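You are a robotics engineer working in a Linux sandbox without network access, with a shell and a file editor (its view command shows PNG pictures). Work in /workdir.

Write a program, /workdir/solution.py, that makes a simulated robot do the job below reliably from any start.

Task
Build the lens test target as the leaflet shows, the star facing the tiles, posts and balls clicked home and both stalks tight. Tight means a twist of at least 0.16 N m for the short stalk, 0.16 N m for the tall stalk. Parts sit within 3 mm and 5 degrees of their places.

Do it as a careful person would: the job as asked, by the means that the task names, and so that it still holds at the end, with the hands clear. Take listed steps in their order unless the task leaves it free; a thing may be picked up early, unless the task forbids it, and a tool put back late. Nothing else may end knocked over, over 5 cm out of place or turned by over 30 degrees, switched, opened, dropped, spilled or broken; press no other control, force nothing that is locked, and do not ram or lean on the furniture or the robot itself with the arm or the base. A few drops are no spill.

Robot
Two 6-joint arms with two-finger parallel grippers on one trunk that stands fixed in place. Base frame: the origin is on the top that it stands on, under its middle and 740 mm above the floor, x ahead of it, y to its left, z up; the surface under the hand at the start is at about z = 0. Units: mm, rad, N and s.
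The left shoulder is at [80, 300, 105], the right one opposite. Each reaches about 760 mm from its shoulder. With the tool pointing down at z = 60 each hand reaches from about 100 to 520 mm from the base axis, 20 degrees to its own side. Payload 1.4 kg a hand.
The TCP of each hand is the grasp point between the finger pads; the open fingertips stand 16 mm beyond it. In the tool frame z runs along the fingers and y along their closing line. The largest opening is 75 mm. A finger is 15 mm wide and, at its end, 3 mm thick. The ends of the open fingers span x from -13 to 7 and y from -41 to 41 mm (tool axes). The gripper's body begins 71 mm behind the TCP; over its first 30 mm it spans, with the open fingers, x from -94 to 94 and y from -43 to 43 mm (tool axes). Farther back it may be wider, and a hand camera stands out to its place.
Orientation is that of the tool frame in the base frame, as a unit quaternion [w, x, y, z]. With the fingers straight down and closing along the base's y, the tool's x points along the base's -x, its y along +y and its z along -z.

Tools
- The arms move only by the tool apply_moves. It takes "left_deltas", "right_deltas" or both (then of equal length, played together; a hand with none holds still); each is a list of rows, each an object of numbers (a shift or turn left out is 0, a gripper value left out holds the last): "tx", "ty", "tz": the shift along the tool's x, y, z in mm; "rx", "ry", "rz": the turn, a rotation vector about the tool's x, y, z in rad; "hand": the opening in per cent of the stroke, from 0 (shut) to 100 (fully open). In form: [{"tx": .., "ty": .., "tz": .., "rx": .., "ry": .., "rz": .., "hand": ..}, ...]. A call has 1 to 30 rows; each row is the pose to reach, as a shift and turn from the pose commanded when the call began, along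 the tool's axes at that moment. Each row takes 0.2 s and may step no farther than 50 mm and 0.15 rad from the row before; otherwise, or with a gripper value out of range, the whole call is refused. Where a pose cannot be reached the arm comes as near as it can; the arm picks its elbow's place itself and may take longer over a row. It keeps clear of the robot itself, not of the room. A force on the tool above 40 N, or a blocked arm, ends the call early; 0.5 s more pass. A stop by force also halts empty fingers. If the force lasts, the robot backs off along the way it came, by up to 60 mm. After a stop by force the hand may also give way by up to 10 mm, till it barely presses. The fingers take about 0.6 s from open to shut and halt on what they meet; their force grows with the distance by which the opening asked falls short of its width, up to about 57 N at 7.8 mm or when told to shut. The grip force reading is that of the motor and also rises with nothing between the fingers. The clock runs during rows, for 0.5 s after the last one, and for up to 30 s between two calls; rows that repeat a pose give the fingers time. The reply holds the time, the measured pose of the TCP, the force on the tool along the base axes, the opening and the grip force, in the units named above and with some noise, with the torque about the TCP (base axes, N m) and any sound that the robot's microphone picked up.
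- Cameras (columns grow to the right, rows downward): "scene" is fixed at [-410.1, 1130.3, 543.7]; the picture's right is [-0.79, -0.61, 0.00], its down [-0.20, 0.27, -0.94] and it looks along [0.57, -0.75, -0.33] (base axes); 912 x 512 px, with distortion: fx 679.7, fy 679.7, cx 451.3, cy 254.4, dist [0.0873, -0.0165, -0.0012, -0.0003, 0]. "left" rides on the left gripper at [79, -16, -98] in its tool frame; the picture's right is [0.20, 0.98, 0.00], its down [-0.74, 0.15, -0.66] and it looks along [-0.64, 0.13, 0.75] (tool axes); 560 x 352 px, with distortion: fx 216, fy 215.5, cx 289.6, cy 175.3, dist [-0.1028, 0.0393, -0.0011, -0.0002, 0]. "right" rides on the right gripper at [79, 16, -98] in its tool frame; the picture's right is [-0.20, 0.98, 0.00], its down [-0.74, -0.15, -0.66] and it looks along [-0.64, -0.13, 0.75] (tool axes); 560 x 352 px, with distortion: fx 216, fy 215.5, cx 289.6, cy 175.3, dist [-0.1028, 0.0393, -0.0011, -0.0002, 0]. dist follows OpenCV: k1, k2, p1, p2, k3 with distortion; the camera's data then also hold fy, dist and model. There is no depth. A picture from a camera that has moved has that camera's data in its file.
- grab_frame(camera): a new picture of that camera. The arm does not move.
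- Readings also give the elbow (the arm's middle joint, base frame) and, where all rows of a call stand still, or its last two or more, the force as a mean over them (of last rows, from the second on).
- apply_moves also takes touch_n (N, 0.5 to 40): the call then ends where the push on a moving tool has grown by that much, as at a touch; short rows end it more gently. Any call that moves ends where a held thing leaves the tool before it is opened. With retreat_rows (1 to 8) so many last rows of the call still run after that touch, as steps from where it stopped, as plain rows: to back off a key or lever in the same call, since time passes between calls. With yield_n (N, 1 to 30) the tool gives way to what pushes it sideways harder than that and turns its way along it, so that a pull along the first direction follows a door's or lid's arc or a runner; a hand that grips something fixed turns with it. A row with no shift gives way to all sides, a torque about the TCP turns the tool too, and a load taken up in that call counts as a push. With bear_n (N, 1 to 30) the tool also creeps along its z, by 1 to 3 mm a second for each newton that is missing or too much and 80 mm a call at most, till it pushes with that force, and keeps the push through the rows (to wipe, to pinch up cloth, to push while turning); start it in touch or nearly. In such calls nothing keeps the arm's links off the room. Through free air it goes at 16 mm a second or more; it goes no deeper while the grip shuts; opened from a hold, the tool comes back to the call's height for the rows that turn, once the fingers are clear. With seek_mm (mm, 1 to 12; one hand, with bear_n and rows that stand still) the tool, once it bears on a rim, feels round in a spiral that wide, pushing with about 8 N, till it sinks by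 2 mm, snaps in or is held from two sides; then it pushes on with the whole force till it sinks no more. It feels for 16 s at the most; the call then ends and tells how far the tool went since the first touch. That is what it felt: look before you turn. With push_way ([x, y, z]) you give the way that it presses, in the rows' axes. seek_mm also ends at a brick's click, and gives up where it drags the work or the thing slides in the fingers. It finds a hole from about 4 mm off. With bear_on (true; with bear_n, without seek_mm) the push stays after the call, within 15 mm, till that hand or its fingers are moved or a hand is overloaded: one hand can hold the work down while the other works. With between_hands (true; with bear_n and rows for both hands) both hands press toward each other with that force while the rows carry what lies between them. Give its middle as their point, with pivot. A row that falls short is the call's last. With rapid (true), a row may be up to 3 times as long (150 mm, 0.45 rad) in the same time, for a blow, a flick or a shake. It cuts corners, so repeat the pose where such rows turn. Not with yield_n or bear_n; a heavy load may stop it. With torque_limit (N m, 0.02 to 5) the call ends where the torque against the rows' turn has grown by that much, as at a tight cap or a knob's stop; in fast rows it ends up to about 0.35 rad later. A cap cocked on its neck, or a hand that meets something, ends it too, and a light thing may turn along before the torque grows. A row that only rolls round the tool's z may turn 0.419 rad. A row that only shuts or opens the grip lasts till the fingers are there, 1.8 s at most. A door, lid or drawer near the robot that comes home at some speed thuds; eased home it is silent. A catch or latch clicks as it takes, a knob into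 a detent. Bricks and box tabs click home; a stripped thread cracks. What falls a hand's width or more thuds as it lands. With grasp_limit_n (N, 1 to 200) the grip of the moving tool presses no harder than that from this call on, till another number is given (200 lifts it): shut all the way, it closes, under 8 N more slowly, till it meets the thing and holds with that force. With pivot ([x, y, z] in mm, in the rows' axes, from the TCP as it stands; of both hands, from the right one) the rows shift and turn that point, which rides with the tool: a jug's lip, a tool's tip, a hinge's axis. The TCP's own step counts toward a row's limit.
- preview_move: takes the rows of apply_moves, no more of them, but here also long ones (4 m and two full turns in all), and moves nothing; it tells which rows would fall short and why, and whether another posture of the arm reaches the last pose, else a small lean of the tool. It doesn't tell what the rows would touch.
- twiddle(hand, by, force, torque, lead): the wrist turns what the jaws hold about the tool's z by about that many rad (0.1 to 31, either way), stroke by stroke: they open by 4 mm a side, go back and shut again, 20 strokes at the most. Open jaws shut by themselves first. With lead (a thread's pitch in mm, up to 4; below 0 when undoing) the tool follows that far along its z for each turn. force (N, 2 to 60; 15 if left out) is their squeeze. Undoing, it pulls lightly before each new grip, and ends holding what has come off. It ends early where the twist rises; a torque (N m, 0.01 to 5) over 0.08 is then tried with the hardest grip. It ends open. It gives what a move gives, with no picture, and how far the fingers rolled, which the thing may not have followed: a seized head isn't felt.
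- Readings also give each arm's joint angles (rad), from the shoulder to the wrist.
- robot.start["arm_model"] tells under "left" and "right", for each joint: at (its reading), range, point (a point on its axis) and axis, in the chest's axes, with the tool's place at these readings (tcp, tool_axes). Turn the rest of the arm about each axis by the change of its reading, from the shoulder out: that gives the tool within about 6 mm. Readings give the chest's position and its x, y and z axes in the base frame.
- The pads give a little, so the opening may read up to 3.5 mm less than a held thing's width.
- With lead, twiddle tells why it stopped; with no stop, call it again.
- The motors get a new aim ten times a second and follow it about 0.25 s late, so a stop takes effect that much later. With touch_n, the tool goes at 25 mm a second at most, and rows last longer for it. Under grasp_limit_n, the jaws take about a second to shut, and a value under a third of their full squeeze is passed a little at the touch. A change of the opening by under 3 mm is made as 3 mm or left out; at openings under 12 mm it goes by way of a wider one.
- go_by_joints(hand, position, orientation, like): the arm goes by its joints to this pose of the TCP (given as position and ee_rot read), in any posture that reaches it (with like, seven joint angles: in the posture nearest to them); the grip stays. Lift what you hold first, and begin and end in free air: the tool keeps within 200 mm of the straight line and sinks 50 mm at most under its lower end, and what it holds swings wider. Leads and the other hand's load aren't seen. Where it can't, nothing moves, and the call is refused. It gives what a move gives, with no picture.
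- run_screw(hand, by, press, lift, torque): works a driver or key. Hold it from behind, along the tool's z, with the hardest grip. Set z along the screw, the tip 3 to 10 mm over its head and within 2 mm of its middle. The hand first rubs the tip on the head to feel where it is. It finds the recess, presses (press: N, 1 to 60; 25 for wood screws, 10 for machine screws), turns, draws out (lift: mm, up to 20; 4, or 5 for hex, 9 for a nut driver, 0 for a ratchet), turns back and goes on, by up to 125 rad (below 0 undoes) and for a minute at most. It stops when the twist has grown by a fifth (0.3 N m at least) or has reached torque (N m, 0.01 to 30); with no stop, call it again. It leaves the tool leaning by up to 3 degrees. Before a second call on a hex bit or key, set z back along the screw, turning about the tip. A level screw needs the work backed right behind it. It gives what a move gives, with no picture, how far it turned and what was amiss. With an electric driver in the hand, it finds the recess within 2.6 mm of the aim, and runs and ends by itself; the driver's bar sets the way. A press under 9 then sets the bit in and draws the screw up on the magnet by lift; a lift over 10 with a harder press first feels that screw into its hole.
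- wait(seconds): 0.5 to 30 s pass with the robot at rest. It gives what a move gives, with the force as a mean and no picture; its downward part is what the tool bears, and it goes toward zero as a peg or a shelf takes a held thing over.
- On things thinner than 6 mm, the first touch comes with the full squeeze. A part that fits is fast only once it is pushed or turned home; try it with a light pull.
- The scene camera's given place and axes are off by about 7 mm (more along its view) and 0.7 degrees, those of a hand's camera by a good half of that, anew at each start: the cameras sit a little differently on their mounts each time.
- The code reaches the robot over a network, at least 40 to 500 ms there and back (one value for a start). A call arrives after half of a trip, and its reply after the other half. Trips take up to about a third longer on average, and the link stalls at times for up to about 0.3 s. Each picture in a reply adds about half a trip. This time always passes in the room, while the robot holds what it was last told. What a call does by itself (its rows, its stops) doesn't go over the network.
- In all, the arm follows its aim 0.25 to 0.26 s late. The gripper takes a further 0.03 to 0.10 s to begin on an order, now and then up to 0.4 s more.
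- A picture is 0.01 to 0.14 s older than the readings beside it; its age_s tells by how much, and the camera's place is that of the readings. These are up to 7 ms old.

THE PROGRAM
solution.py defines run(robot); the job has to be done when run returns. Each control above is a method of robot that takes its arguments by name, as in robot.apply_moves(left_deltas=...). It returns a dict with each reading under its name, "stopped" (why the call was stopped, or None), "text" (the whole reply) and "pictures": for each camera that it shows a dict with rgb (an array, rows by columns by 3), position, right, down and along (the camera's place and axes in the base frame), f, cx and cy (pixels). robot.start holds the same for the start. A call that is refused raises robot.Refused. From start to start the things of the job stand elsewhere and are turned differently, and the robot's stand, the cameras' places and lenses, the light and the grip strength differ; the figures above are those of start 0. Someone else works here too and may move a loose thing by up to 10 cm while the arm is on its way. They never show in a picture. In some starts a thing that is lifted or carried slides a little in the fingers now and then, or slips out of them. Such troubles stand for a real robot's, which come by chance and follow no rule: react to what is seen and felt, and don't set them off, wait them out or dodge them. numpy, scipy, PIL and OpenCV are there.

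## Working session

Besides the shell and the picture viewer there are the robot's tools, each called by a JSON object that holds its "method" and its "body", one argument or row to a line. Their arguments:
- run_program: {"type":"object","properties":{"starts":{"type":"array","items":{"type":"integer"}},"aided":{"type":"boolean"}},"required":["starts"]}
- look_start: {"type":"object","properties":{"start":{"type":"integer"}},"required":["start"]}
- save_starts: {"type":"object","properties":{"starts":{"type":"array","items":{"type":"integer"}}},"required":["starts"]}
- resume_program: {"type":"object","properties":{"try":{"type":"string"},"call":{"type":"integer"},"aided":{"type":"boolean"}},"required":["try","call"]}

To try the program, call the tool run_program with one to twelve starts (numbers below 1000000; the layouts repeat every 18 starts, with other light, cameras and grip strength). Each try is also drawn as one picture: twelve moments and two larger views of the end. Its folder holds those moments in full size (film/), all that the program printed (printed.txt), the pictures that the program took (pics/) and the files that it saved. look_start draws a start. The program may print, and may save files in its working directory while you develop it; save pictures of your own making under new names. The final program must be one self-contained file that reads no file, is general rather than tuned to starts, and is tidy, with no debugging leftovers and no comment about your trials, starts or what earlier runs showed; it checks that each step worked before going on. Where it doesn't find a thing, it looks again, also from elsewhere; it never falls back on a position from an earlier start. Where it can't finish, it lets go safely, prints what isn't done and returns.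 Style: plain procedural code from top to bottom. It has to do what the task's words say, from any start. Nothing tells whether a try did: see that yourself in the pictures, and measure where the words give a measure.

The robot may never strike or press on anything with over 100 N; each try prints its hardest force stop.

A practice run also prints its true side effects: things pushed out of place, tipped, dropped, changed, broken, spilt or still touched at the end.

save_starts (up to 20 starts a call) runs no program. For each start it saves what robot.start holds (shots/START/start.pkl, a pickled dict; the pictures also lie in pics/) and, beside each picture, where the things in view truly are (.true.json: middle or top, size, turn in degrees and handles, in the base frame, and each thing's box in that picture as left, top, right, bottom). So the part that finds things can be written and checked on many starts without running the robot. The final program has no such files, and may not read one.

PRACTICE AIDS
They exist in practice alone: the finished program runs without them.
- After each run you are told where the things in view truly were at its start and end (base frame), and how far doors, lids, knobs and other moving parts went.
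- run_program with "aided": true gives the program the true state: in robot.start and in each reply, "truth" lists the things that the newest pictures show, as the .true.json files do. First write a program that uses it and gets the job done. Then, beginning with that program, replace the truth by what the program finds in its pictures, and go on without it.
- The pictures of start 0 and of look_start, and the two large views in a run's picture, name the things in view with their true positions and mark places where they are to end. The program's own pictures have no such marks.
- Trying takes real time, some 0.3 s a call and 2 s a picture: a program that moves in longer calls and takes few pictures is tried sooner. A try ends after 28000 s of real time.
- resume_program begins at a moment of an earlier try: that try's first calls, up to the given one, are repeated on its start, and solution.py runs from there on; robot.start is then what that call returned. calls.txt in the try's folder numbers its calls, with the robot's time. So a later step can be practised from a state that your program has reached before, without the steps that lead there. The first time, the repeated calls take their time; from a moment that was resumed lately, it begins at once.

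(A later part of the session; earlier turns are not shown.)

View /workdir/runs/030_start35/film.png

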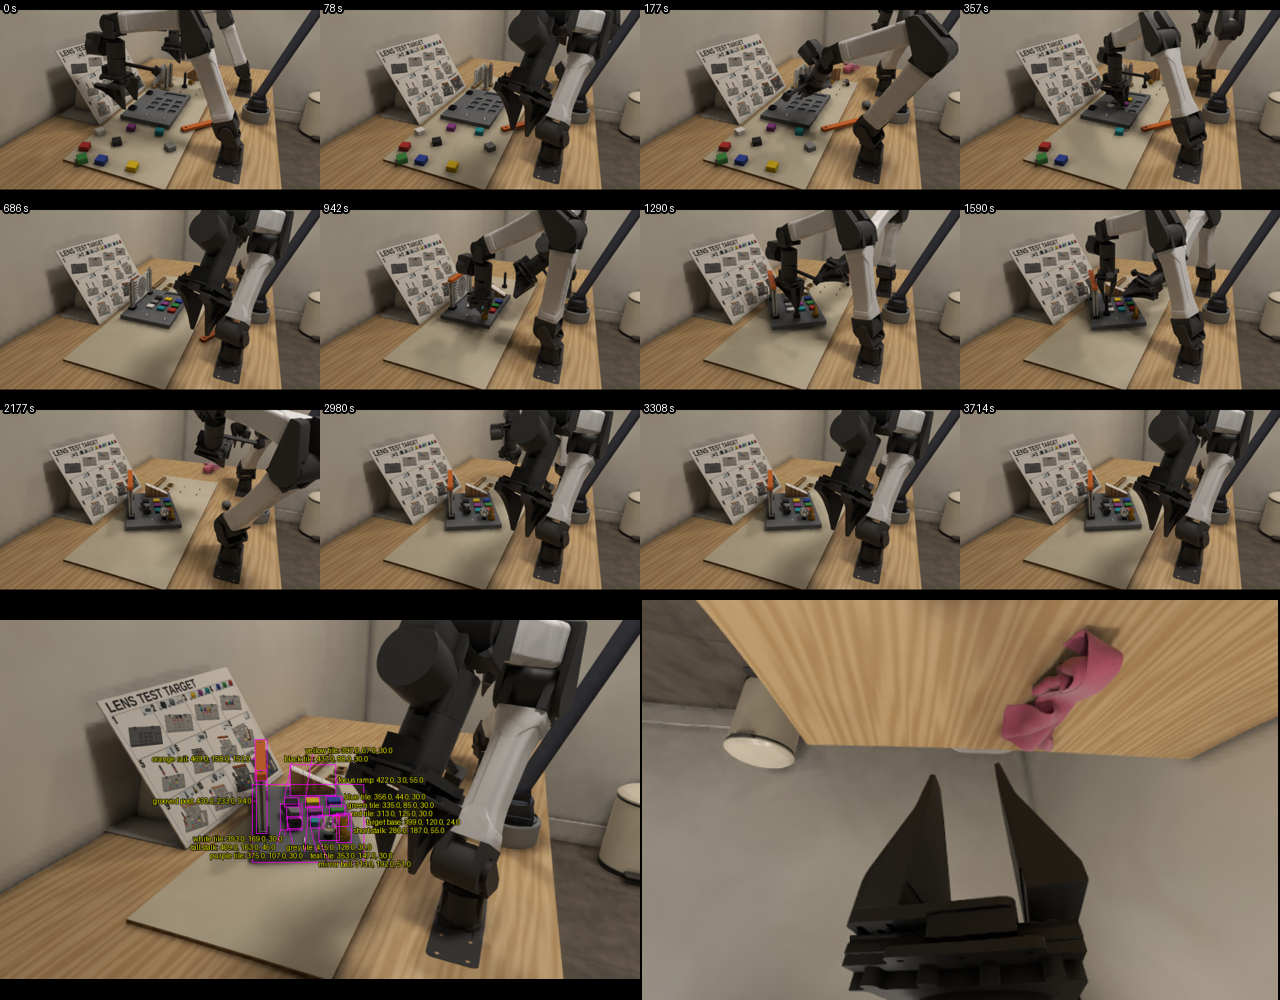

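```bash
cd /workdir/src; wc -l *; cat 55_clearance.py 60_motion.py
```

```text
   211 10_geometry.py
   145 20_solids.py
    34 30_shapes.py
   100 32_parts.py
   138 40_vision.py
    25 50_calibration.py
   109 55_clearance.py
   213 60_motion.py
    98 70_survey.py
   152 72_base.py
   183 74_search.py
   102 76_find.py
   240 80_plan.py
    79 82_hold.py
   118 84_take.py
   182 86_put.py
    99 88_finish.py
   103 90_run.py
  2331 total


# ---------------------------------------------------------------- keeping clear

def finger_spheres():
    spheres = []
    for z in (14, 8, 1, -6, -13, -22, -32, -43, -54, -65):
        back, outer = 0.884 * z - 19.8, np.interp(z, (-54, -12, 15), (25.2, 7.5, 2.7))
        for x in np.linspace(6, back, 2 + int(-back / 14)):
            spheres += [(x, y, z, np.interp(z, (-50, 0), (3.5, 1))) for y in (0, outer)]
    return np.array(spheres)


FINGER_SPHERES = finger_spheres()
BODY_SPHERES = np.array([(x, y, z, 11) for x in (-1, -22, -44, -66, -85) for y in (-36, -18, 0, 18, 36) for z in (-75,)]
                        + [(x, y, -90, 14) for x in (-14, -76) for y in (-32, 0, 32)]
                        + [(-44, 0, z, 36) for z in (-110, -140, -170)]
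                        + [(x, 0, z, 15) for x, z in ((0, -130), (22, -125), (44, -118), (62, -112))], float)
PEDESTAL = shape([drum([(0, 45), (135, 45)]), solid(np.vstack([oblong(0, 0, z, 84, 214) for z in (0, 8)] + [ring(45, 75, count=8)]), spacing=500)])
POLE = shape([drum([(0, 52), (75, 52)]), solid(np.vstack([ring(30, 70, count=8), ring(30, 900, (-120, 0), 8)]), spacing=500)])


def hand_spheres(hand, width, load=None):
    """Rows of centre and radius that cover the gripper and its load (a shape and its pose), in the tool frame."""
    finger = FINGER_SPHERES + [0, width / 2, 0, 0]
    spheres = [finger, finger * [1, -1, 1, 1], BODY_SPHERES, [(84, -16 * SIDE[hand], -105, 24)]]
    return np.vstack(spheres + ([] if load is None else [part_spheres(*load)]))


def part_spheres(form, at):
    cells = np.unique(np.floor(form.point / 9 + 0.01), axis=0, return_index=True)[1]
    spheres = np.vstack([np.c_[form.point, form.bevel][cells]] + [np.r_[s.corners[0], s.bevel] for s in form.solids if s.ball])
    return np.c_[carry(at, spheres[:, :3]), spheres[:, 3]]


LINK_RADII = np.array([44, 44, 50, 46, 40, 36, 36, 36, 40, 36, 38])


def link_centres(hand, joints):
    """The centres of spheres that cover the upper arm, the cranked forearm and the motor that stands out from the wrist."""
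    _, points, axes = arm_chain(hand, joints)
    shoulder, elbow, knuckle, wrist = (points[..., index:index + 1, :] for index in range(1, 5))
    crank, shares = np.cross(unit(knuckle - elbow), axes[..., 2:3, :]), np.linspace(0.05, 1, 6)[:, None]
    return np.concatenate([shoulder + (elbow - shoulder) * [[0.5], [0.75], [1]],
                           elbow + (knuckle - elbow) * shares + 58 * crank * (1 - shares),
                           wrist + (knuckle - wrist) * [[0.5], [0]] + axes[..., 4:5, :] * [[35], [58]]], -2)


def distances(form, points, far):
    """How far points in a shape's frame lie outside it, up to far."""
    result = np.full(len(points), float(far))
    near = np.flatnonzero(((points > form.low - far) & (points < form.high + far)).all(1))
    for piece in form.solids if len(near) else ():
        close = near[((points[near] > piece.low - far) & (points[near] < piece.high + far)).all(1)]
        if piece.ball:
            outside = np.linalg.norm(points[close] - piece.corners[0], axis=1) - piece.bevel
        else:
            outside = (points[close] @ piece.planes[:, :3].T + piece.planes[:, 3]).max(1)
        result[close] = np.minimum(result[close], outside)
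    return result


def room(centres, radii, obstacles, enough=25):
    """The least gap between each set of spheres and the obstacles (pairs of shape and pose), up to enough."""
    flat, far = centres.reshape(-1, 3), enough + radii.max()
    least = np.full(len(flat), float(far))
    middle = (flat.min(0) + flat.max(0)) / 2
    spread = np.linalg.norm(flat.max(0) - middle)
    for form, at in obstacles:
        if np.linalg.norm(carry(at, form.centre) - middle) < spread + form.radius + far:
            least = np.minimum(least, distances(form, carry(inverse(at), flat), far))
    return np.minimum((least.reshape(centres.shape[:-1]) - radii).min(-1), enough)


def arm_room(arm, joints, spheres, obstacles, enough=25):
    """The least gap that the arm and the spheres on its tool keep from the obstacles and from the upper arm."""
    tool, points, _ = arm_chain(arm.name, joints)
    upper = unit(points[..., 2:3, :] - points[..., 1:2, :])
    away = carry(tool, spheres[:, :3]) - points[..., 1:2, :]
    away -= upper * np.clip((away * upper).sum(-1, keepdims=True), 0, 264)
    own = (np.linalg.norm(away, axis=-1) - spheres[:, 3] - 45).min(-1)
    hand = room(carry(true_tool(arm, joints), spheres[:, :3]), spheres[:, 3], obstacles, enough)
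    return np.minimum(np.minimum(own, hand), room(link_centres(arm.name, joints), LINK_RADII, obstacles, enough))


def tool_now(arm):
    return true_tool(arm, arm.joints, arm.play)


def held_pose(arm):
    return tool_now(arm) @ arm.grasp


def arm_shapes(arm):
    """An arm as pairs of shape and pose: its links, then its gripper."""
    wrist = np.array([(-44, 0, -165, 44), (-44, 0, -115, 46), (0, 0, -128, 18), (35, 0, -122, 20), (84, -16 * SIDE[arm.name], -105, 30)])
    links = [globe(centre, radius) for centre, radius in zip(link_centres(arm.name, arm.joints), LINK_RADII)]
    gripper = fingers(arm.name, arm.width).solids + [globe(sphere[:3], sphere[3]) for sphere in wrist]
    return [(shape(links), np.eye(4)), (shape(gripper), tool_now(arm))]


def loose_things(world, without=None):
    return [(part.form, part.at) for part in world.parts if part.at is not None and part is not without]


def obstacles_for(world, arm, without=None):
    other = world.arms[OTHER[arm.name]]
    load = [(other.load.form, held_pose(other))] if other.load and other.load is not without else []
    return world.floors + world.fixtures + loose_things(world, without) + load + arm_shapes(other)


# ---------------------------------------------------------------- moving

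ROW_KEYS = ("tx", "ty", "tz", "rx", "ry", "rz")
STROKE = 75.0
PLAY = 0.002
LONGEST_LEAD = 75.0
# How far each joint's motor and its link give way, in rad for each N m.
MOTOR_GIVE = 1 / np.array([200, 380, 500, 12, 14, 12])
LINK_GIVE = np.array([0.08, 0.08, 0.09, 0.35, 0.6, 0.3]) * DEG
# Joints of the right arm (the left mirrors them) that keep it out of the way, and that hold its hand high over its side.
PARKED = np.array([-1.2, -0.6, 2.0, 1.2, 0.0, 0.0])
RAISED = np.array([0.1, -0.5, 1.8, 1.2, 0.0, 0.0])


def mirrored(hand, joints):
    return joints * np.array([-SIDE[hand], 1, 1, 1, -SIDE[hand], -SIDE[hand]])


def take_up_play(arm, first_joint):
    arm.play = float(np.clip(arm.play + (first_joint - arm.joints[0]) / PLAY, -1, 1))


def note(world, reply):
    """Keeps the readings of a reply."""
    for arm in world.arms.values():
        joints = read_joints(arm.name, reply)
        take_up_play(arm, joints[0])
        arm.joints, arm.width, arm.force = joints, reply[arm.name + "_width"], np.array(reply[arm.name + "_force"])
    world.snaps += "snap" in reply.get("text", "")
    return reply


def send(world, arm, path, opening=None, start=None, **options):
    """One call that takes the arm through rows of joints. They count from its readings, unless a start is given."""
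    local = inverse(arm_chain(arm.name, arm.joints if start is None else start)[0]) @ arm_chain(arm.name, np.asarray(path))[0]
    rows = [dict(zip(ROW_KEYS, step.tolist())) for step in gap(local, np.eye(4))]
    if opening is not None:
        rows = [dict(row, hand=float(np.clip(100 * opening / STROKE, 0, 100))) for row in rows]
    reply = note(world, world.robot.apply_moves(**{arm.name + "_deltas": rows}, **options))
    arm.aim = arm.joints if reply["stopped"] else path[-1]
    for one in world.arms.values():
        if one.load and one.width < one.held_width / 2:
            part, one.load = one.load, None
            part.at, part.last = None, tool_now(one)[:3, 3]
            raise Failed(f"the {part.name} slipped out of the fingers")
    return reply


def glide(world, arm, goal, pace=14, opening=None, **options):
    """Takes the tool straight to a true pose."""
    start = tool_now(arm)
    step = gap(goal, start)
    count = int(max(np.linalg.norm(step[:3]) / pace, np.linalg.norm(step[3:]) / 0.08)) + 1
    tools = nudge(start, np.linspace(0, 1, count + 1)[1:, None] * step)
    swivel = joints_for(arm, goal, arm.play)[0][0] - arm.joints[0]
    joints, margin = joints_for(arm, tools, np.clip(arm.play + 4 * swivel / PLAY, -1, 1))
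    if margin.min() < -0.02 or count > 30:
        raise Failed(f"the {arm.name} arm does not reach there")
    return send(world, arm, joints, opening, **options)


def settle(world, arm, goal, within):
    """Corrects the soft arm until the tool lies so near to a true pose, or till something is in its way."""
    for _ in range(5):
        miss = gap(goal, tool_now(arm))
        trace("  settle", miss[:3], miss[3:] / DEG)  # dev
        if np.linalg.norm(miss * [1, 1, 0.5, 40, 40, 40]) < within or np.linalg.norm(arm.force) > 13:
            return
        glide(world, arm, nudge(tool_now(arm), 0.65 * miss))


def set_fingers(world, arm, opening):
    """Opens or shuts the fingers, and leaves the arm's aim as it is."""
    return send(world, arm, [arm.aim], opening, start=arm.aim)


def drive(world, arm, joints, count):
    """In touch with something: takes the arm's aim to these joints, wherever the tool itself stays."""
    return send(world, arm, np.linspace(arm.aim, joints, count + 1)[1:], start=arm.aim)


def drive_to(world, arm, tool, pace=4):
    """In touch with something: aims the tool at a true pose."""
    joints = joints_for(arm, tool, arm.play)[0]
    step = gap(*arm_chain(arm.name, np.array([joints, arm.aim]))[0])
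    return drive(world, arm, joints, min(30, int(max(np.linalg.norm(step[:3]) / pace, np.linalg.norm(step[3:]) / 0.05)) + 1))


def press(world, arm, tool, point, forces):
    """Presses straight down on a point from a tool pose with each of the forces, till something snaps.
    The soft joints are aimed beyond that pose by as much as they give way, so that the tool keeps it."""
    home, snaps = joints_for(arm, tool, arm.play)[0], world.snaps
    held, points, axes = arm_chain(arm.name, home)
    torques, trim = (np.cross(point - points, -EZ) * axes).sum(1) / 1000, np.zeros(6)
    for force in forces:
        wanted = home + force * torques * LINK_GIVE
        aim = wanted + force * torques * MOTOR_GIVE + trim
        if np.linalg.norm(gap(arm_chain(arm.name, aim)[0], held)[:3]) > LONGEST_LEAD:
            break
        reply = drive(world, arm, aim, 4)
        trim[3:] += (wanted - arm.joints)[3:]
        trace("  press", force, arm.force, "joints off", (arm.joints - wanted) * 1000, "trim", trim[3:] * 1000, "lead", np.linalg.norm(gap(arm_chain(arm.name, aim)[0], held)[:3]))  # dev
        if world.snaps > snaps or reply["stopped"] or np.linalg.norm(arm.force) > 34:
            break


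def spaced(arm, curve, pace):
    """Rows along a dense curve of joints that start and end gently; pace is the longest step in mm."""
    tools = arm_chain(arm.name, curve)[0]
    steps = gap(tools[1:], tools[:-1])
    effort = np.max([np.linalg.norm(steps[:, :3], axis=1) / pace, np.linalg.norm(steps[:, 3:], axis=1) / 0.135,
                     np.abs(np.diff(curve, axis=0)).max(1) / 0.2], 0)
    done = np.r_[0, np.cumsum(effort + 1e-9)]
    count = int(np.ceil(done[-1])) + (2 if done[-1] > 1 else 0)
    strides = np.minimum(1, 0.45 * np.minimum(np.arange(count) + 1, count - np.arange(count)))
    while strides.sum() < done[-1] and count > 1:
        strides = np.insert(strides, count // 2, 1)
    marks = np.cumsum(strides) / strides.sum() * done[-1]
    return np.stack([np.interp(marks, done, column) for column in curve.T], -1)


def follow(world, arm, curve, opening=None, pace=42):
    """Follows a curve of joints through free air."""
    marks = spaced(arm, curve, pace)
    for piece in np.array_split(marks, 1 + (len(marks) - 1) // 22):
        rows = spaced(arm, np.vstack([arm.joints, piece]), pace)
        reply = send(world, arm, rows, opening)
        miss = gap(arm_chain(arm.name, rows[-1])[0], arm_chain(arm.name, arm.joints)[0])
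        if reply["stopped"] or np.linalg.norm(miss[:3]) > 20 or np.linalg.norm(miss[3:]) > 0.15:
            raise Failed(f"the {arm.name} arm was held up ({reply['stopped'] or 'it fell short'})")


def bezier(corners, count):
    share = np.linspace(0, 1, count)[:, None]
    return np.hstack([(1 - share) ** 3, 3 * share * (1 - share) ** 2, 3 * share ** 2 * (1 - share), share ** 3]) @ corners


def within_range(joints):
    return np.clip(joints, JOINT_LOW + 0.05, JOINT_HIGH - 0.05)


def displaced(arm, joints, shift):
    return within_range(arm_solve(arm.name, shifted(arm_chain(arm.name, joints)[0], shift))[0])


def way_out(arm, joints, spheres, obstacles):
    """The direction, from straight up to straight back, in which the hand best gets clear."""
    back = -arm_chain(arm.name, joints)[0][:3, 2]
    ways = unit(np.array([EZ, EZ + back, back]))
    rows = displaced(arm, joints, ways[:, None] * np.array([10, 20, 35, 55])[:, None])
    return ways[np.argmax(arm_room(arm, rows, spheres, obstacles, 16).sum(1) - [0, 0.5, 1])]


def route(world, arm, start, goal, spheres, obstacles):
    """A curve of joints that keeps well clear, but for its ends, or None.
    The best of some arches is bent further at random for as long as it comes too near to something."""
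    first, last = arm_room(arm, np.array([start, goal]), spheres, obstacles)
    leave, arrive = (way_out(arm, joints, spheres, obstacles) for joints in (start, goal))
    arches = [(0, 0, 0.33), (50, 50, 0.2), (90, 90, 0), (160, 160, 0.1), (160, 40, 0), (40, 160, 0), (160, 160, 0), (260, 260, 0)]
    best = Record(cost=np.inf)
    for attempt in range(100):
        if attempt < len(arches):
            rise, fall, share = arches[attempt]
            middle = np.array([displaced(arm, start + share * (goal - start), rise * leave),
                               displaced(arm, goal + share * (start - goal), fall * arrive)])
        else:
            middle = within_range(best.middle + world.dice.normal(size=(2, 6)) * [1, 1, 1, 1.6, 1.6, 2] * world.dice.uniform(0.02, 0.3))
        curve = bezier(np.vstack([start, middle, goal]), 200)
        rows = spaced(arm, curve, 10)
        ways = np.cumsum(np.linalg.norm(np.diff(arm_chain(arm.name, np.vstack([start, rows]))[0][:, :3, 3], axis=0), axis=1))
        wanted = np.minimum(16, np.minimum(first + 0.15 * ways, last + 0.15 * (ways[-1] - ways)) - 1.5)
        gaps = arm_room(arm, rows, spheres, obstacles)
        lacks = np.maximum(wanted - gaps, 0)
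        clear = lacks.max() < 6 and gaps.min() > min(first, last, 5) - 2 and np.abs(curve[:, 4]).max() < 1.4
        cost = (lacks ** 2).sum() + 100 * (not clear) + ways[-1] / 100
        if cost < best.cost:
            best = Record(cost=cost, middle=middle, curve=curve if clear else None)
        if clear and not lacks.any():
            return curve
    return best.curve


def get_clear(world, arm, spheres, obstacles):
    """Draws the empty hand out from among things, till these spheres on its tool have room."""
    way = way_out(arm, arm.joints, hand_spheres(arm.name, arm.width), obstacles)
    rows = displaced(arm, arm.joints, way * np.arange(0, 121, 10)[:, None])
    count = arm_room(arm, rows, spheres, obstacles, 8).argmax()
    if count:
        trace("get clear", count)  # dev
        follow(world, arm, np.vstack([arm.joints, rows[1:count + 1]]))


def travel(world, arm, goal, opening=None):
    """Takes an arm, with what it holds, to these joints round all known things, if need be by way of a higher pose."""
    obstacles = obstacles_for(world, arm)
    spheres = hand_spheres(arm.name, opening or arm.width, arm.load and (arm.load.form, arm.grasp))
    if arm.load is None:
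        get_clear(world, arm, spheres, obstacles)
    ends = [displaced(arm, joints, 70 * way_out(arm, joints, spheres, obstacles)) for joints in (arm.joints, goal)]
    for stops in ([], ends, [mirrored(arm.name, RAISED)]):
        curves = []
        for start, end in itertools.pairwise([arm.joints, *stops, goal]):
            curves.append(route(world, arm, start, end, spheres, obstacles))
            if curves[-1] is None:
                break
        else:
            trace("travel", arm.name, len(stops)) if stops else None  # dev
            for curve in curves:
                follow(world, arm, curve, opening, 34 if arm.load else 42)
            return
    raise NoWay(f"there is no clear way for the {arm.name} arm")
```

```bash
cd /workdir/src; cat 70_survey.py 82_hold.py
```

```text
# ---------------------------------------------------------------- looking round

# Joints of the right arm (the left mirrors them) from which its camera sees all of its side of the table.
LOOKOUTS = np.array([[0.7, -0.6, 2.0, 1.3, 0.4, -0.6], [0.2, 0.2, 1.5, 1.3, 0.6, -1.6], [-0.1, 0.0, 1.6, 1.3, 0.3, -1.8],
                     [-0.6, -0.7, 2.1, 1.4, 0.5, -1.9], [-0.4, 0.1, 1.4, 1.0, -0.5, -1.9], [-1.0, 0.3, 1.3, 1.4, 0.5, -1.9],
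                     [-1.7, 0.2, 1.6, 1.4, 0.9, -1.6], [-0.7, -0.7, 2.1, 1.3, -0.5, 0.9], [1.6, 0.0, 1.8, 1.4, -0.8, 1.9],
                     [0.0, -0.4, 2.2, 1.1, -0.8, 1.9]])
UNSEEN = shape([block((-300, 900), (-900, 900), (0, 145), spacing=5000),
                solid([(x + 0.28 * z, y, z) for x in (435, 900) for y in (-900, 900) for z in (0, 330)], spacing=5000)])


def aim_view(arm, view):
    """Sets a hand camera's view where the arm's calibration puts it."""
    tool = true_tool(arm, view.joints, view.play)
    view.at = tool @ arm.mount
    view.screens = [(fingers(arm.name, view.width), tool)] + view.blockers


def snap(world, arm):
    view = make_view(world.robot.grab_frame(camera=arm.name)["pictures"][arm.name])
    view.hand, view.joints, view.play, view.width = arm.name, arm.joints, arm.play, arm.width
    view.blockers = arm_shapes(arm)[:1] + arm_shapes(world.arms[OTHER[arm.name]]) + world.trunk
    aim_view(arm, view)
    return view


def is_parked(arm):
    return np.abs(arm.joints - mirrored(arm.name, PARKED)).max() < 0.1


def park(world, arm):
    if not is_parked(arm):
        travel(world, arm, mirrored(arm.name, PARKED))


def tour(world, arm, stray=0.0):
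    """Pictures from the lookouts of one arm, or from poses that stray so far from them."""
    park(world, world.arms[OTHER[arm.name]])
    views, obstacles = [], obstacles_for(world, arm)
    for number, joints in enumerate(LOOKOUTS):
        joints = within_range(mirrored(arm.name, joints) + world.dice.uniform(-stray, stray, 6)) if stray else mirrored(arm.name, joints)
        if not stray or arm_room(arm, joints[None], hand_spheres(arm.name, 35), obstacles)[0] > 20:
            with contextlib.suppress(NoWay):
                travel(world, arm, joints, 35 if number % 3 == 0 else 13)
                views.append(snap(world, arm))
    return views


def viewpoints(world, arm, target, near, far):
    """Joints, picked at random, from which the camera sees a point past all known things; and the camera's poses."""
    ways = unit(world.dice.normal(size=(1500, 3)) + 0.5 * EZ)
    ways[:, 2] = np.abs(ways[:, 2])
    rot = swing(EZ, -ways) @ turn(world.dice.uniform(-np.pi, np.pi, (len(ways), 1)) * EZ) @ turn(-18 * DEG * EX)
    cameras = pose(target + ways * world.dice.uniform(near, far, (len(ways), 1)), rot)
    joints, margin = joints_for(arm, cameras @ inverse(arm.mount))
    keep, obstacles = np.flatnonzero(margin > 0.12)[:200], obstacles_for(world, arm)
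    keep = keep[arm_room(arm, joints[keep], hand_spheres(arm.name, 13), obstacles, 30) > 28] if len(keep) else keep
    lines = target + ways[keep, None] * np.linspace(45, near, 16)[:, None]
    keep = keep[room(lines, np.zeros(16), obstacles) > 2] if len(keep) else keep
    return joints[keep], cameras[keep]


def look_round(world, target):
    """Pictures of a place from several sides, taken with the fingers well above whatever may lie there."""
    views, ways = [], np.zeros((1, 3))
    for arm in sorted(world.arms.values(), key=lambda arm: np.linalg.norm(arm_foot(arm.name) - target)):
        if len(views) > 3:
            break
        park(world, world.arms[OTHER[arm.name]])
        joints, cameras = viewpoints(world, arm, target, 220, 420)
        sights = unit(cameras[:, :3, 3] - target)
        merits = (arm_chain(arm.name, joints)[0][:, 2, 3] > 130) * (sights[:, 2] > 0.55) / np.linalg.norm(cameras[:, :3, 3] - target, axis=1)
        for _ in range(min(4 - len(views) // 2, np.count_nonzero(merits))):
            index = (merits * cdist(sights, ways).min(1)).argmax()
            ways = np.vstack([ways, sights[index]])
            with contextlib.suppress(NoWay):
                travel(world, arm, joints[index], 13)
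                views.append(snap(world, arm))
    return views


def new_world(robot):
    trunk = [(POLE, np.eye(4))] + [(PEDESTAL, pose(arm_foot(hand))) for hand in SIDE]
    arms = {hand: Record(name=hand, fault=np.zeros(len(FAULT_SPREAD)), mount=camera_mount(hand), sightings=[], load=None,
                         grasp=None, joints=read_joints(hand, robot.start), aim=None, play=0.0) for hand in SIDE}
    world = Record(robot=robot, arms=arms, trunk=trunk, fixtures=trunk, floors=[(UNSEEN, np.eye(4))],
                   parts=new_parts(), snaps=0, dice=np.random.default_rng(1))
    note(world, robot.start)
    return world


def rise(world):
    """Leans both arms back, which lifts the hands straight off whatever they stand over."""
    for arm in world.arms.values():
        lean = np.clip(arm.joints[1] + 0.6, 0, 0.4) * np.eye(6)[1]
        follow(world, arm, np.linspace(arm.joints, arm.joints - lean, 20))
# ---------------------------------------------------------------- seeing what a hand holds

def nearest_alike(part, at, other):
    """Of the poses in which the part fills the same place, the one that is turned most like another."""
    if part.form.round_z:
        return pose(at[:3, 3], swing(other[:3, 2], at[:3, 2]) @ other[:3, :3])
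    poses = turned_alike(part, at)
    return poses[np.linalg.norm(gap(poses, other)[:, 3:], axis=1).argmin()]


def fit_held(world, arm, views, tool):
    """Finds how the part sits in the fingers of a hand at this tool pose, also if it has slid there."""
    part, screens, expected = arm.load, known_things(world), tool @ arm.taken
    result = fit_print(views, tool @ arm.grasp, screens) if part.kind == "chart" else None
    if result: trace("print", result.support, result.count, gap(result.at, tool @ arm.grasp) / [1, 1, 1, DEG, DEG, DEG])  # dev
    if result and result.support > 0.7:
        arm.grasp = arm.taken = inverse(tool) @ result.at
        return
    axes = np.kron(np.eye(2), tool[:3, :3])
    held = axes @ belief((2, 0.5, 2), (1, 3, 1)) @ axes.T if len(views) > 1 else belief(0.5, 0.6)
    result = fit_shape(part.form, tool @ arm.grasp, views, (4, 3, 2, 2), held, expected, screens)
    free = axes @ belief((5, 0.5, 5), (25, 25, 25) if part.kind == "ball" else (1, 10, 1)) @ axes.T
    swung = [tool @ spin(EY, angle * DEG) @ arm.taken for angle in (0, -7, 7)]
    starts = swung + [shifted(expected, -slide * EZ) for slide in (-4, 4, 9)]
    slid = fits(part.form, starts, views, (7, 5, 3, 2), free, expected, screens)
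    trace("in hand", result.support, result.count, gap(result.at, expected) / [1, 1, 1, DEG, DEG, DEG], "free", slid.support, gap(slid.at, expected) / [1, 1, 1, DEG, DEG, DEG], view=views[0], items=[(part.form, slid.at), (part.form, result.at)])  # dev
    if slid.support > max(result.support + 0.03 if len(views) > 1 else result.support * 1.15 + 0.08, 0.3):
        result, arm.taken = slid, inverse(tool) @ slid.at
        trace("SLID")  # dev
    arm.grasp = inverse(tool) @ result.at


def gauge(world):
    """The base with the posts and stalks that stand in it."""
    standing = [part for part in world.parts if part.placed and part.kind in ("post", "stalk")]
    solids = BASE.solids + [moved(piece, part.seat[:3, 3]) for part in standing for piece in part.form.solids]
    return shape(solids, BASE.rims), [(part.form, part.at) for part in world.parts if part.at is not None and part not in standing]


def fit_gauge(world, view):
    """Fits the base in a view: near where the arm's readings put it and, failing that, as if it had been pushed aside."""
    form, screens = gauge(world)
    screens += [(arm.load.form, held_pose(arm)) for arm in world.arms.values() if arm.load]
    middle = world.base @ pose(form.centre)
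    lever = carried_over(middle[:3, 3] - view.at[:3, 3])
    doubt = lever @ np.linalg.inv(belief(2, 0.5)) @ lever.T
    result = fit_shape(form, world.base, [view], (6, 4, 3, 2, 2), np.linalg.inv(doubt), None, screens)
    for enough, spread, count in ((0.65, doubt, 10), (0.5, doubt + np.diag([8, 8, 0, 0, 0, 2.5 * DEG]) ** 2, 30)):
        if result.support < enough and (result.count > 150 or spread is doubt):
            starts = nudge(middle, world.dice.multivariate_normal(np.zeros(6), 1.5 * spread, count)) @ pose(-form.centre)
            again = fits(form, [result.at, *starts], [view], (6, 4, 3, 2, 2), np.linalg.inv(spread), world.base, screens)
            result = again if spread is doubt or again.support > 0.55 else result
    trace("base", result.support, result.count, gap(result.at, world.base) / [1, 1, 1, DEG, DEG, DEG], view=view, items=[(form, result.at)])  # dev
    return result


def anchor(world, views):
    """Corrects the views' poses by where they show the base, and gives the first one's correction.
    The arms' calibration learns from them; if the base has slid, it and all on its mat get new poses."""
    results = [fit_gauge(world, view) for view in views]
    good = [(view, result) for view, result in zip(views, results) if result.support > 0.55 and result.count > 120]
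    slide = np.median([gap(result.at, world.base) for _, result in good] or [np.zeros(6)], 0) * [1, 1, 0, 0, 0, 1]
    if np.linalg.norm(slide * [1, 1, 0, 0, 0, 150]) > 4.5:
        trace("BASE MOVED", slide / [1, 1, 1, DEG, DEG, DEG])  # dev
        change = nudge(world.base, slide) @ inverse(world.base)
        for part in world.parts:
            if part.at is not None and floor_at(world, part.at[:3, 3]) > 0:
                part.at = change @ part.at
        world.base, world.mat = change @ world.base, change @ world.mat
        world.floors[1:] = [(form, change @ at) for form, at in world.floors[1:]]
    for view, result in good:
        sightings = world.arms[view.hand].sightings
        if all(np.abs(old.joints - view.joints).max() > 0.15 for old in sightings):
            sightings.append(Record(joints=view.joints, play=view.play, base=world.base, seen=inverse(view.at) @ result.at,
                                    noise=np.linalg.inv(result.info + belief(15, 3))))
    patches = [world.base @ inverse(result.at) if result.support > 0.3 else np.eye(4) for result in results]
    for view, patch in zip(views, patches):
        view.at, view.screens[0] = patch @ view.at, (view.screens[0][0], patch @ view.screens[0][1])
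    return patches[0] if views else np.eye(4)
```

```bash
cd /workdir/src; cat 86_put.py
```

```text
# ---------------------------------------------------------------- putting a part down or in

# For each kind of part: how deep it is first lowered into its seat, and how deep it has to get to count as entered.
PROBES = {"tile": (8, 1.5), "post": (9, 4.5), "chart": (7, 2.5), "rail": (8, 3.5), "ramp": (8, 1.5), "stalk": (THREAD_LEAD_IN, 3.25),
          "ball": (8.5, 4.25)}


def aim_held(world, arm, at, pace=4):
    """In touch with something: aims the held part at a true pose."""
    drive_to(world, arm, at @ inverse(arm.grasp), pace)


def set_down(world, arm, planned):
    """Puts the held part on the table: at the planned spot, if there is one and the hand reaches it, else at a free one.
    Where the fingers are in the way, it is let go a little above the spot."""
    part, best, drops = arm.load, (np.inf, None), np.array([0, 5, 10, 20])
    spots = (spot for rest in part.rests for spot in itertools.islice(free_spots(world, part, rest), 60))
    for spot in itertools.chain([] if planned is None else [planned], spots):
        poses = turned_alike(part, spot) if part.form.round_z else spot[None]
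        poses = shifted(poses[:, None], drops[:, None] * EZ).reshape(-1, 4, 4)
        costs = put_costs(world, arm, part, holding(arm), poses, HOVER)[:, 0] + np.resize(drops, len(poses))
        best = min(best, (costs.min(), poses[costs.argmin()]), key=lambda pair: pair[0])
        if best[0] < (10 if spot is planned else 2.5):
            break
    cost, spot = best
    if not np.isfinite(cost):
        raise Failed(f"there is no place to put the {part.name} down")
    carry_to(world, arm, shifted(spot, HOVER * EZ))
    check_hold(world, arm)
    for height in (4, -2):
        creep(world, arm, shifted(spot, height * EZ))
    aim_held(world, arm, shifted(spot, max(height_over(arm, spot), 0) * EZ))
    part.at, part.lost = settled(world, part, let_go(world, arm)), False


def call_witness(world, arm):
    """Brings the other hand's camera to where it shows best what the holding hand's camera cannot."""
    other, part, at = world.arms[OTHER[arm.name]], arm.load, held_pose(arm)
    joints, cameras = viewpoints(world, other, at[:3, 3], 170, 420)
    blind = unit((tool_now(arm) @ arm.mount)[:3, 3] - at[:3, 3])
    points, screens = part_spheres(part.form, at)[:, :3], arm_shapes(arm) + world.trunk
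    points = points[points[:, 2] < points[:, 2].min() + (90 if part.kind == "chart" else 30)]
    merits = []
    for camera in cameras:
        sight, local = camera[:3, 3] - at[:3, 3], carry(inverse(camera), points)
        seen = unscreened(Record(at=camera), points, screens + [(fingers(other.name, 13), camera @ inverse(other.mount))])
        seen &= (np.abs(local[:, :2]) < local[:, 2:] * (1.2, 0.75)).all(1)
        across = 1 - max((unit(sight) @ blind) ** 2, (unit(sight) @ at[:3, 1]) ** 2 * (part.kind == "rail"))
        if part.kind == "chart":
            across = np.interp(-unit(sight) @ at[:3, 0], (0.35, 0.6, 0.8, 1), (0, 1, 1, 0.6))
        merits.append(seen.mean() ** 3 * across * np.interp(unit(sight)[2], (0.15, 0.4, 0.6, 1), (0.1, 1, 1, 0.2)) / np.linalg.norm(sight))
    for index in np.argsort(merits)[::-1][:3]:
        if route(world, other, other.joints, joints[index], hand_spheres(other.name, other.width), obstacles_for(world, other)) is not None:
            travel(world, other, joints[index], 13)
            return [other]
    return []


def line_up(world, arm, seat, witnesses):
    """Looks at the held part and its seat (a pose on the base). Gives the seat's pose as this arm's readings have it."""
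    views = [snap(world, one) for one in [arm] + witnesses]
    patch = anchor(world, views)
    fit_held(world, arm, views, patch @ tool_now(arm))
    if witnesses: trace("witness", view=views[1], items=[(gauge(world)[0], world.base), (arm.load.form, patch @ held_pose(arm))])  # dev
    return inverse(patch) @ nearest_alike(arm.load, world.base @ seat, patch @ held_pose(arm))


def height_over(arm, seat):
    """How high the held part is over its seat, with what the links give way unread under its push."""
    at, (_, points, axes) = held_pose(arm), arm_chain(arm.name, arm.joints)
    give = (np.cross(at[:3, 3] - points, EZ) * axes).sum(1) ** 2 @ LINK_GIVE / 1000
    trace("over", gap(at, seat) / [1, 1, 1, DEG, DEG, DEG], "F", arm.force, "->", at[2, 3] - seat[2, 3] + give * max(arm.force[2] - 2, 0))  # dev
    return at[2, 3] - seat[2, 3] + give * max(arm.force[2] - 2, 0)


def creep(world, arm, at):
    """Lowers the held part to a pose, mending half of what it is off, as the arm's steps scatter."""
    miss = gap(at, held_pose(arm))
    trace("  creep", miss / [1, 1, 1, DEG, DEG, DEG])  # dev
    glide(world, arm, nudge(held_pose(arm), miss * [0.6, 0.6, 1, 0.7, 0.7, 0.7]) @ inverse(arm.grasp), 3)


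def foot_height(arm, seat):
    """How high the highest corner of the held part's foot is over its seat; inf if a corner is off to a side."""
    corners = oblong(0, 0, 0, *(arm.load.form.high - arm.load.form.low)[:2])
    misses = carry(held_pose(arm), corners) - carry(seat, corners)
    trace("foot", misses[:, 2], np.abs(misses[:, :2]).max(0))  # dev
    return misses[:, 2].max() if np.abs(misses[:, :2]).max() < 4.5 else np.inf


def enter(world, arm, goal, entry):
    """Lowers the held part a little way into the mouth of its seat, and tells whether it got there."""
    depth, enough = PROBES[arm.load.kind]
    glide(world, arm, shifted(goal, (entry + 8) * EZ) @ inverse(arm.grasp))
    for height in (6, 4, 2, -depth):
        creep(world, arm, shifted(goal, (entry + height) * EZ))
    return height_over(arm, goal) < entry - enough


def sink(world, arm, goal, entry):
    """Takes the entered part down as far as it goes, and eases the hand. Posts and balls are pressed to make them click."""
    part, snaps = arm.load, world.snaps
    for height in np.linspace(held_pose(arm)[2, 3] - goal[2, 3], -2.5, 2 + int(entry / 24))[1:]:
        aim_held(world, arm, shifted(goal, height * EZ))
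        if height_over(arm, goal) > max(height, 0) + 5:
            break
    if part.kind in FASTENINGS:
        press(world, arm, goal @ inverse(arm.grasp), goal[:3, 3], (5, 10, 14, 18, 22) if part.kind == "post" else (5, 10))
        part.fast = world.snaps > snaps
    elif height_over(arm, goal) > 4:
        stuck = shifted(goal, height_over(arm, goal) * EZ)
        press(world, arm, stuck @ inverse(arm.grasp), stuck[:3, 3], (3, 6))
    left = 0 if part.kind in FASTENINGS else max(held_pose(arm)[2, 3] - goal[2, 3], 0)
    aim_held(world, arm, shifted(goal, left * EZ), 8)


def roll_range(world, arm, seat):
    """The longest run of clockwise turns of a stalk on its stud that the hand can follow."""
    turns = -np.arange(144) * 5 * DEG
    free = put_costs(world, arm, arm.load, holding(arm), seat @ spin(EZ, turns[:72]), STUD_HEIGHT + HOVER)[:, 0] < 4
    runs = [list(run) for clear, run in itertools.groupby(range(144), lambda index: free[index % 72]) if clear]
    return turns[max(runs, key=len, default=[0])[:36]]


def run_down(world, arm, goal, entry):
    """Screws the entered stalk down by its shaft, stroke by stroke, till the twist rises twice in a row."""
    turns, opening = roll_range(at_rest(world), arm, goal), arm.width + 9
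    trace("range", turns[[0, -1]] / DEG)  # dev
    if np.ptp(turns) < 15 * DEG:
        raise Failed(f"there is no room to turn the {arm.load.name}")
    poses = shifted(goal, (entry - THREAD_LEAD_IN) * EZ) @ spin(EZ, turns)
    aim_held(world, arm, poses[0])
    rows = spaced(arm, joints_for(arm, poses @ inverse(arm.grasp))[0], 10)
    rows, stops = np.vstack([joints_for(arm, poses[0] @ inverse(arm.grasp))[0], rows]), 0
    for turned in np.arange(0, 7, np.ptp(turns) / (2 * np.pi)):
        reply = send(world, arm, rows[1:], start=arm.aim, **({"torque_limit": 0.18} if turned > 3 else {}))
        trace("stroke", turned, reply[arm.name + "_moment"][2], reply["stopped"], gap(held_pose(arm), goal)[:3], arm.force)  # dev
        stops = stops + 1 if reply["stopped"] else 0
        if stops == 2:
            break
        set_fingers(world, arm, opening)
        send(world, arm, rows[np.abs(rows - arm.aim).sum(1).argmin()::-1], start=arm.aim)
        set_fingers(world, arm, 0)


def try_seat(world, arm, seat, goal, entry, witnesses):
    """One try to get the held part home. As parts can swing in the fingers unfelt, pictures have the last word."""
    part = arm.load
    if not enter(world, arm, goal, entry):
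        return False
    if part.kind == "stalk":
        run_down(world, arm, goal, entry)
        return True
    if part.kind == "chart":
        goal = line_up(world, arm, seat, witnesses)
        if foot_height(arm, goal) > entry - PROBES["chart"][1]:
            return False
    sink(world, arm, goal, entry)
    if part.kind in FASTENINGS:
        return part.fast or height_over(arm, goal) < 4
    return part.kind == "tile" and height_over(arm, goal) < 3.3 or foot_height(arm, line_up(world, arm, seat, witnesses)) < 0.65 * entry


def insert(world, arm, seat):
    """Lowers the held part into its seat; seat may be a pose above it, from which the part slides home.
    Where it meets the rim, both hands look again and it is tried a little to each side."""
    part, witnesses = arm.load, []
    entry = (world.base @ part.seat)[2, 3] + ENTRY[part.kind] - seat[2, 3]
    if part.kind == "stalk":
        seat = seat @ spin(EZ, roll_range(at_rest(world), arm, seat)[0])
    carry_to(world, arm, shifted(seat, (entry + HOVER) * EZ))
    seat = inverse(world.base) @ seat
    for attempt in range(16):
        if attempt in (6, 11) or not witnesses and attempt in (0, 1, 3)[part.kind == "tile":]:
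            witnesses = call_witness(world, arm) or witnesses
        goal = line_up(world, arm, seat, witnesses)
        aside = 0.6 * np.sqrt(max(attempt - 1, 0)) * np.array([np.cos(2.4 * attempt), np.sin(2.4 * attempt), np.sin(1.7 * attempt)])
        aside *= 0.5 if part.kind == "chart" else 1
        if try_seat(world, arm, seat, nudge(goal, np.r_[aside[:2], 0, 0, 0, 0.4 * aside[2] / part.form.radius]), entry, witnesses):
            return
        aim_held(world, arm, shifted(goal, (entry + 8) * EZ), 6)
    raise Failed(f"the {part.name} does not go in")
```

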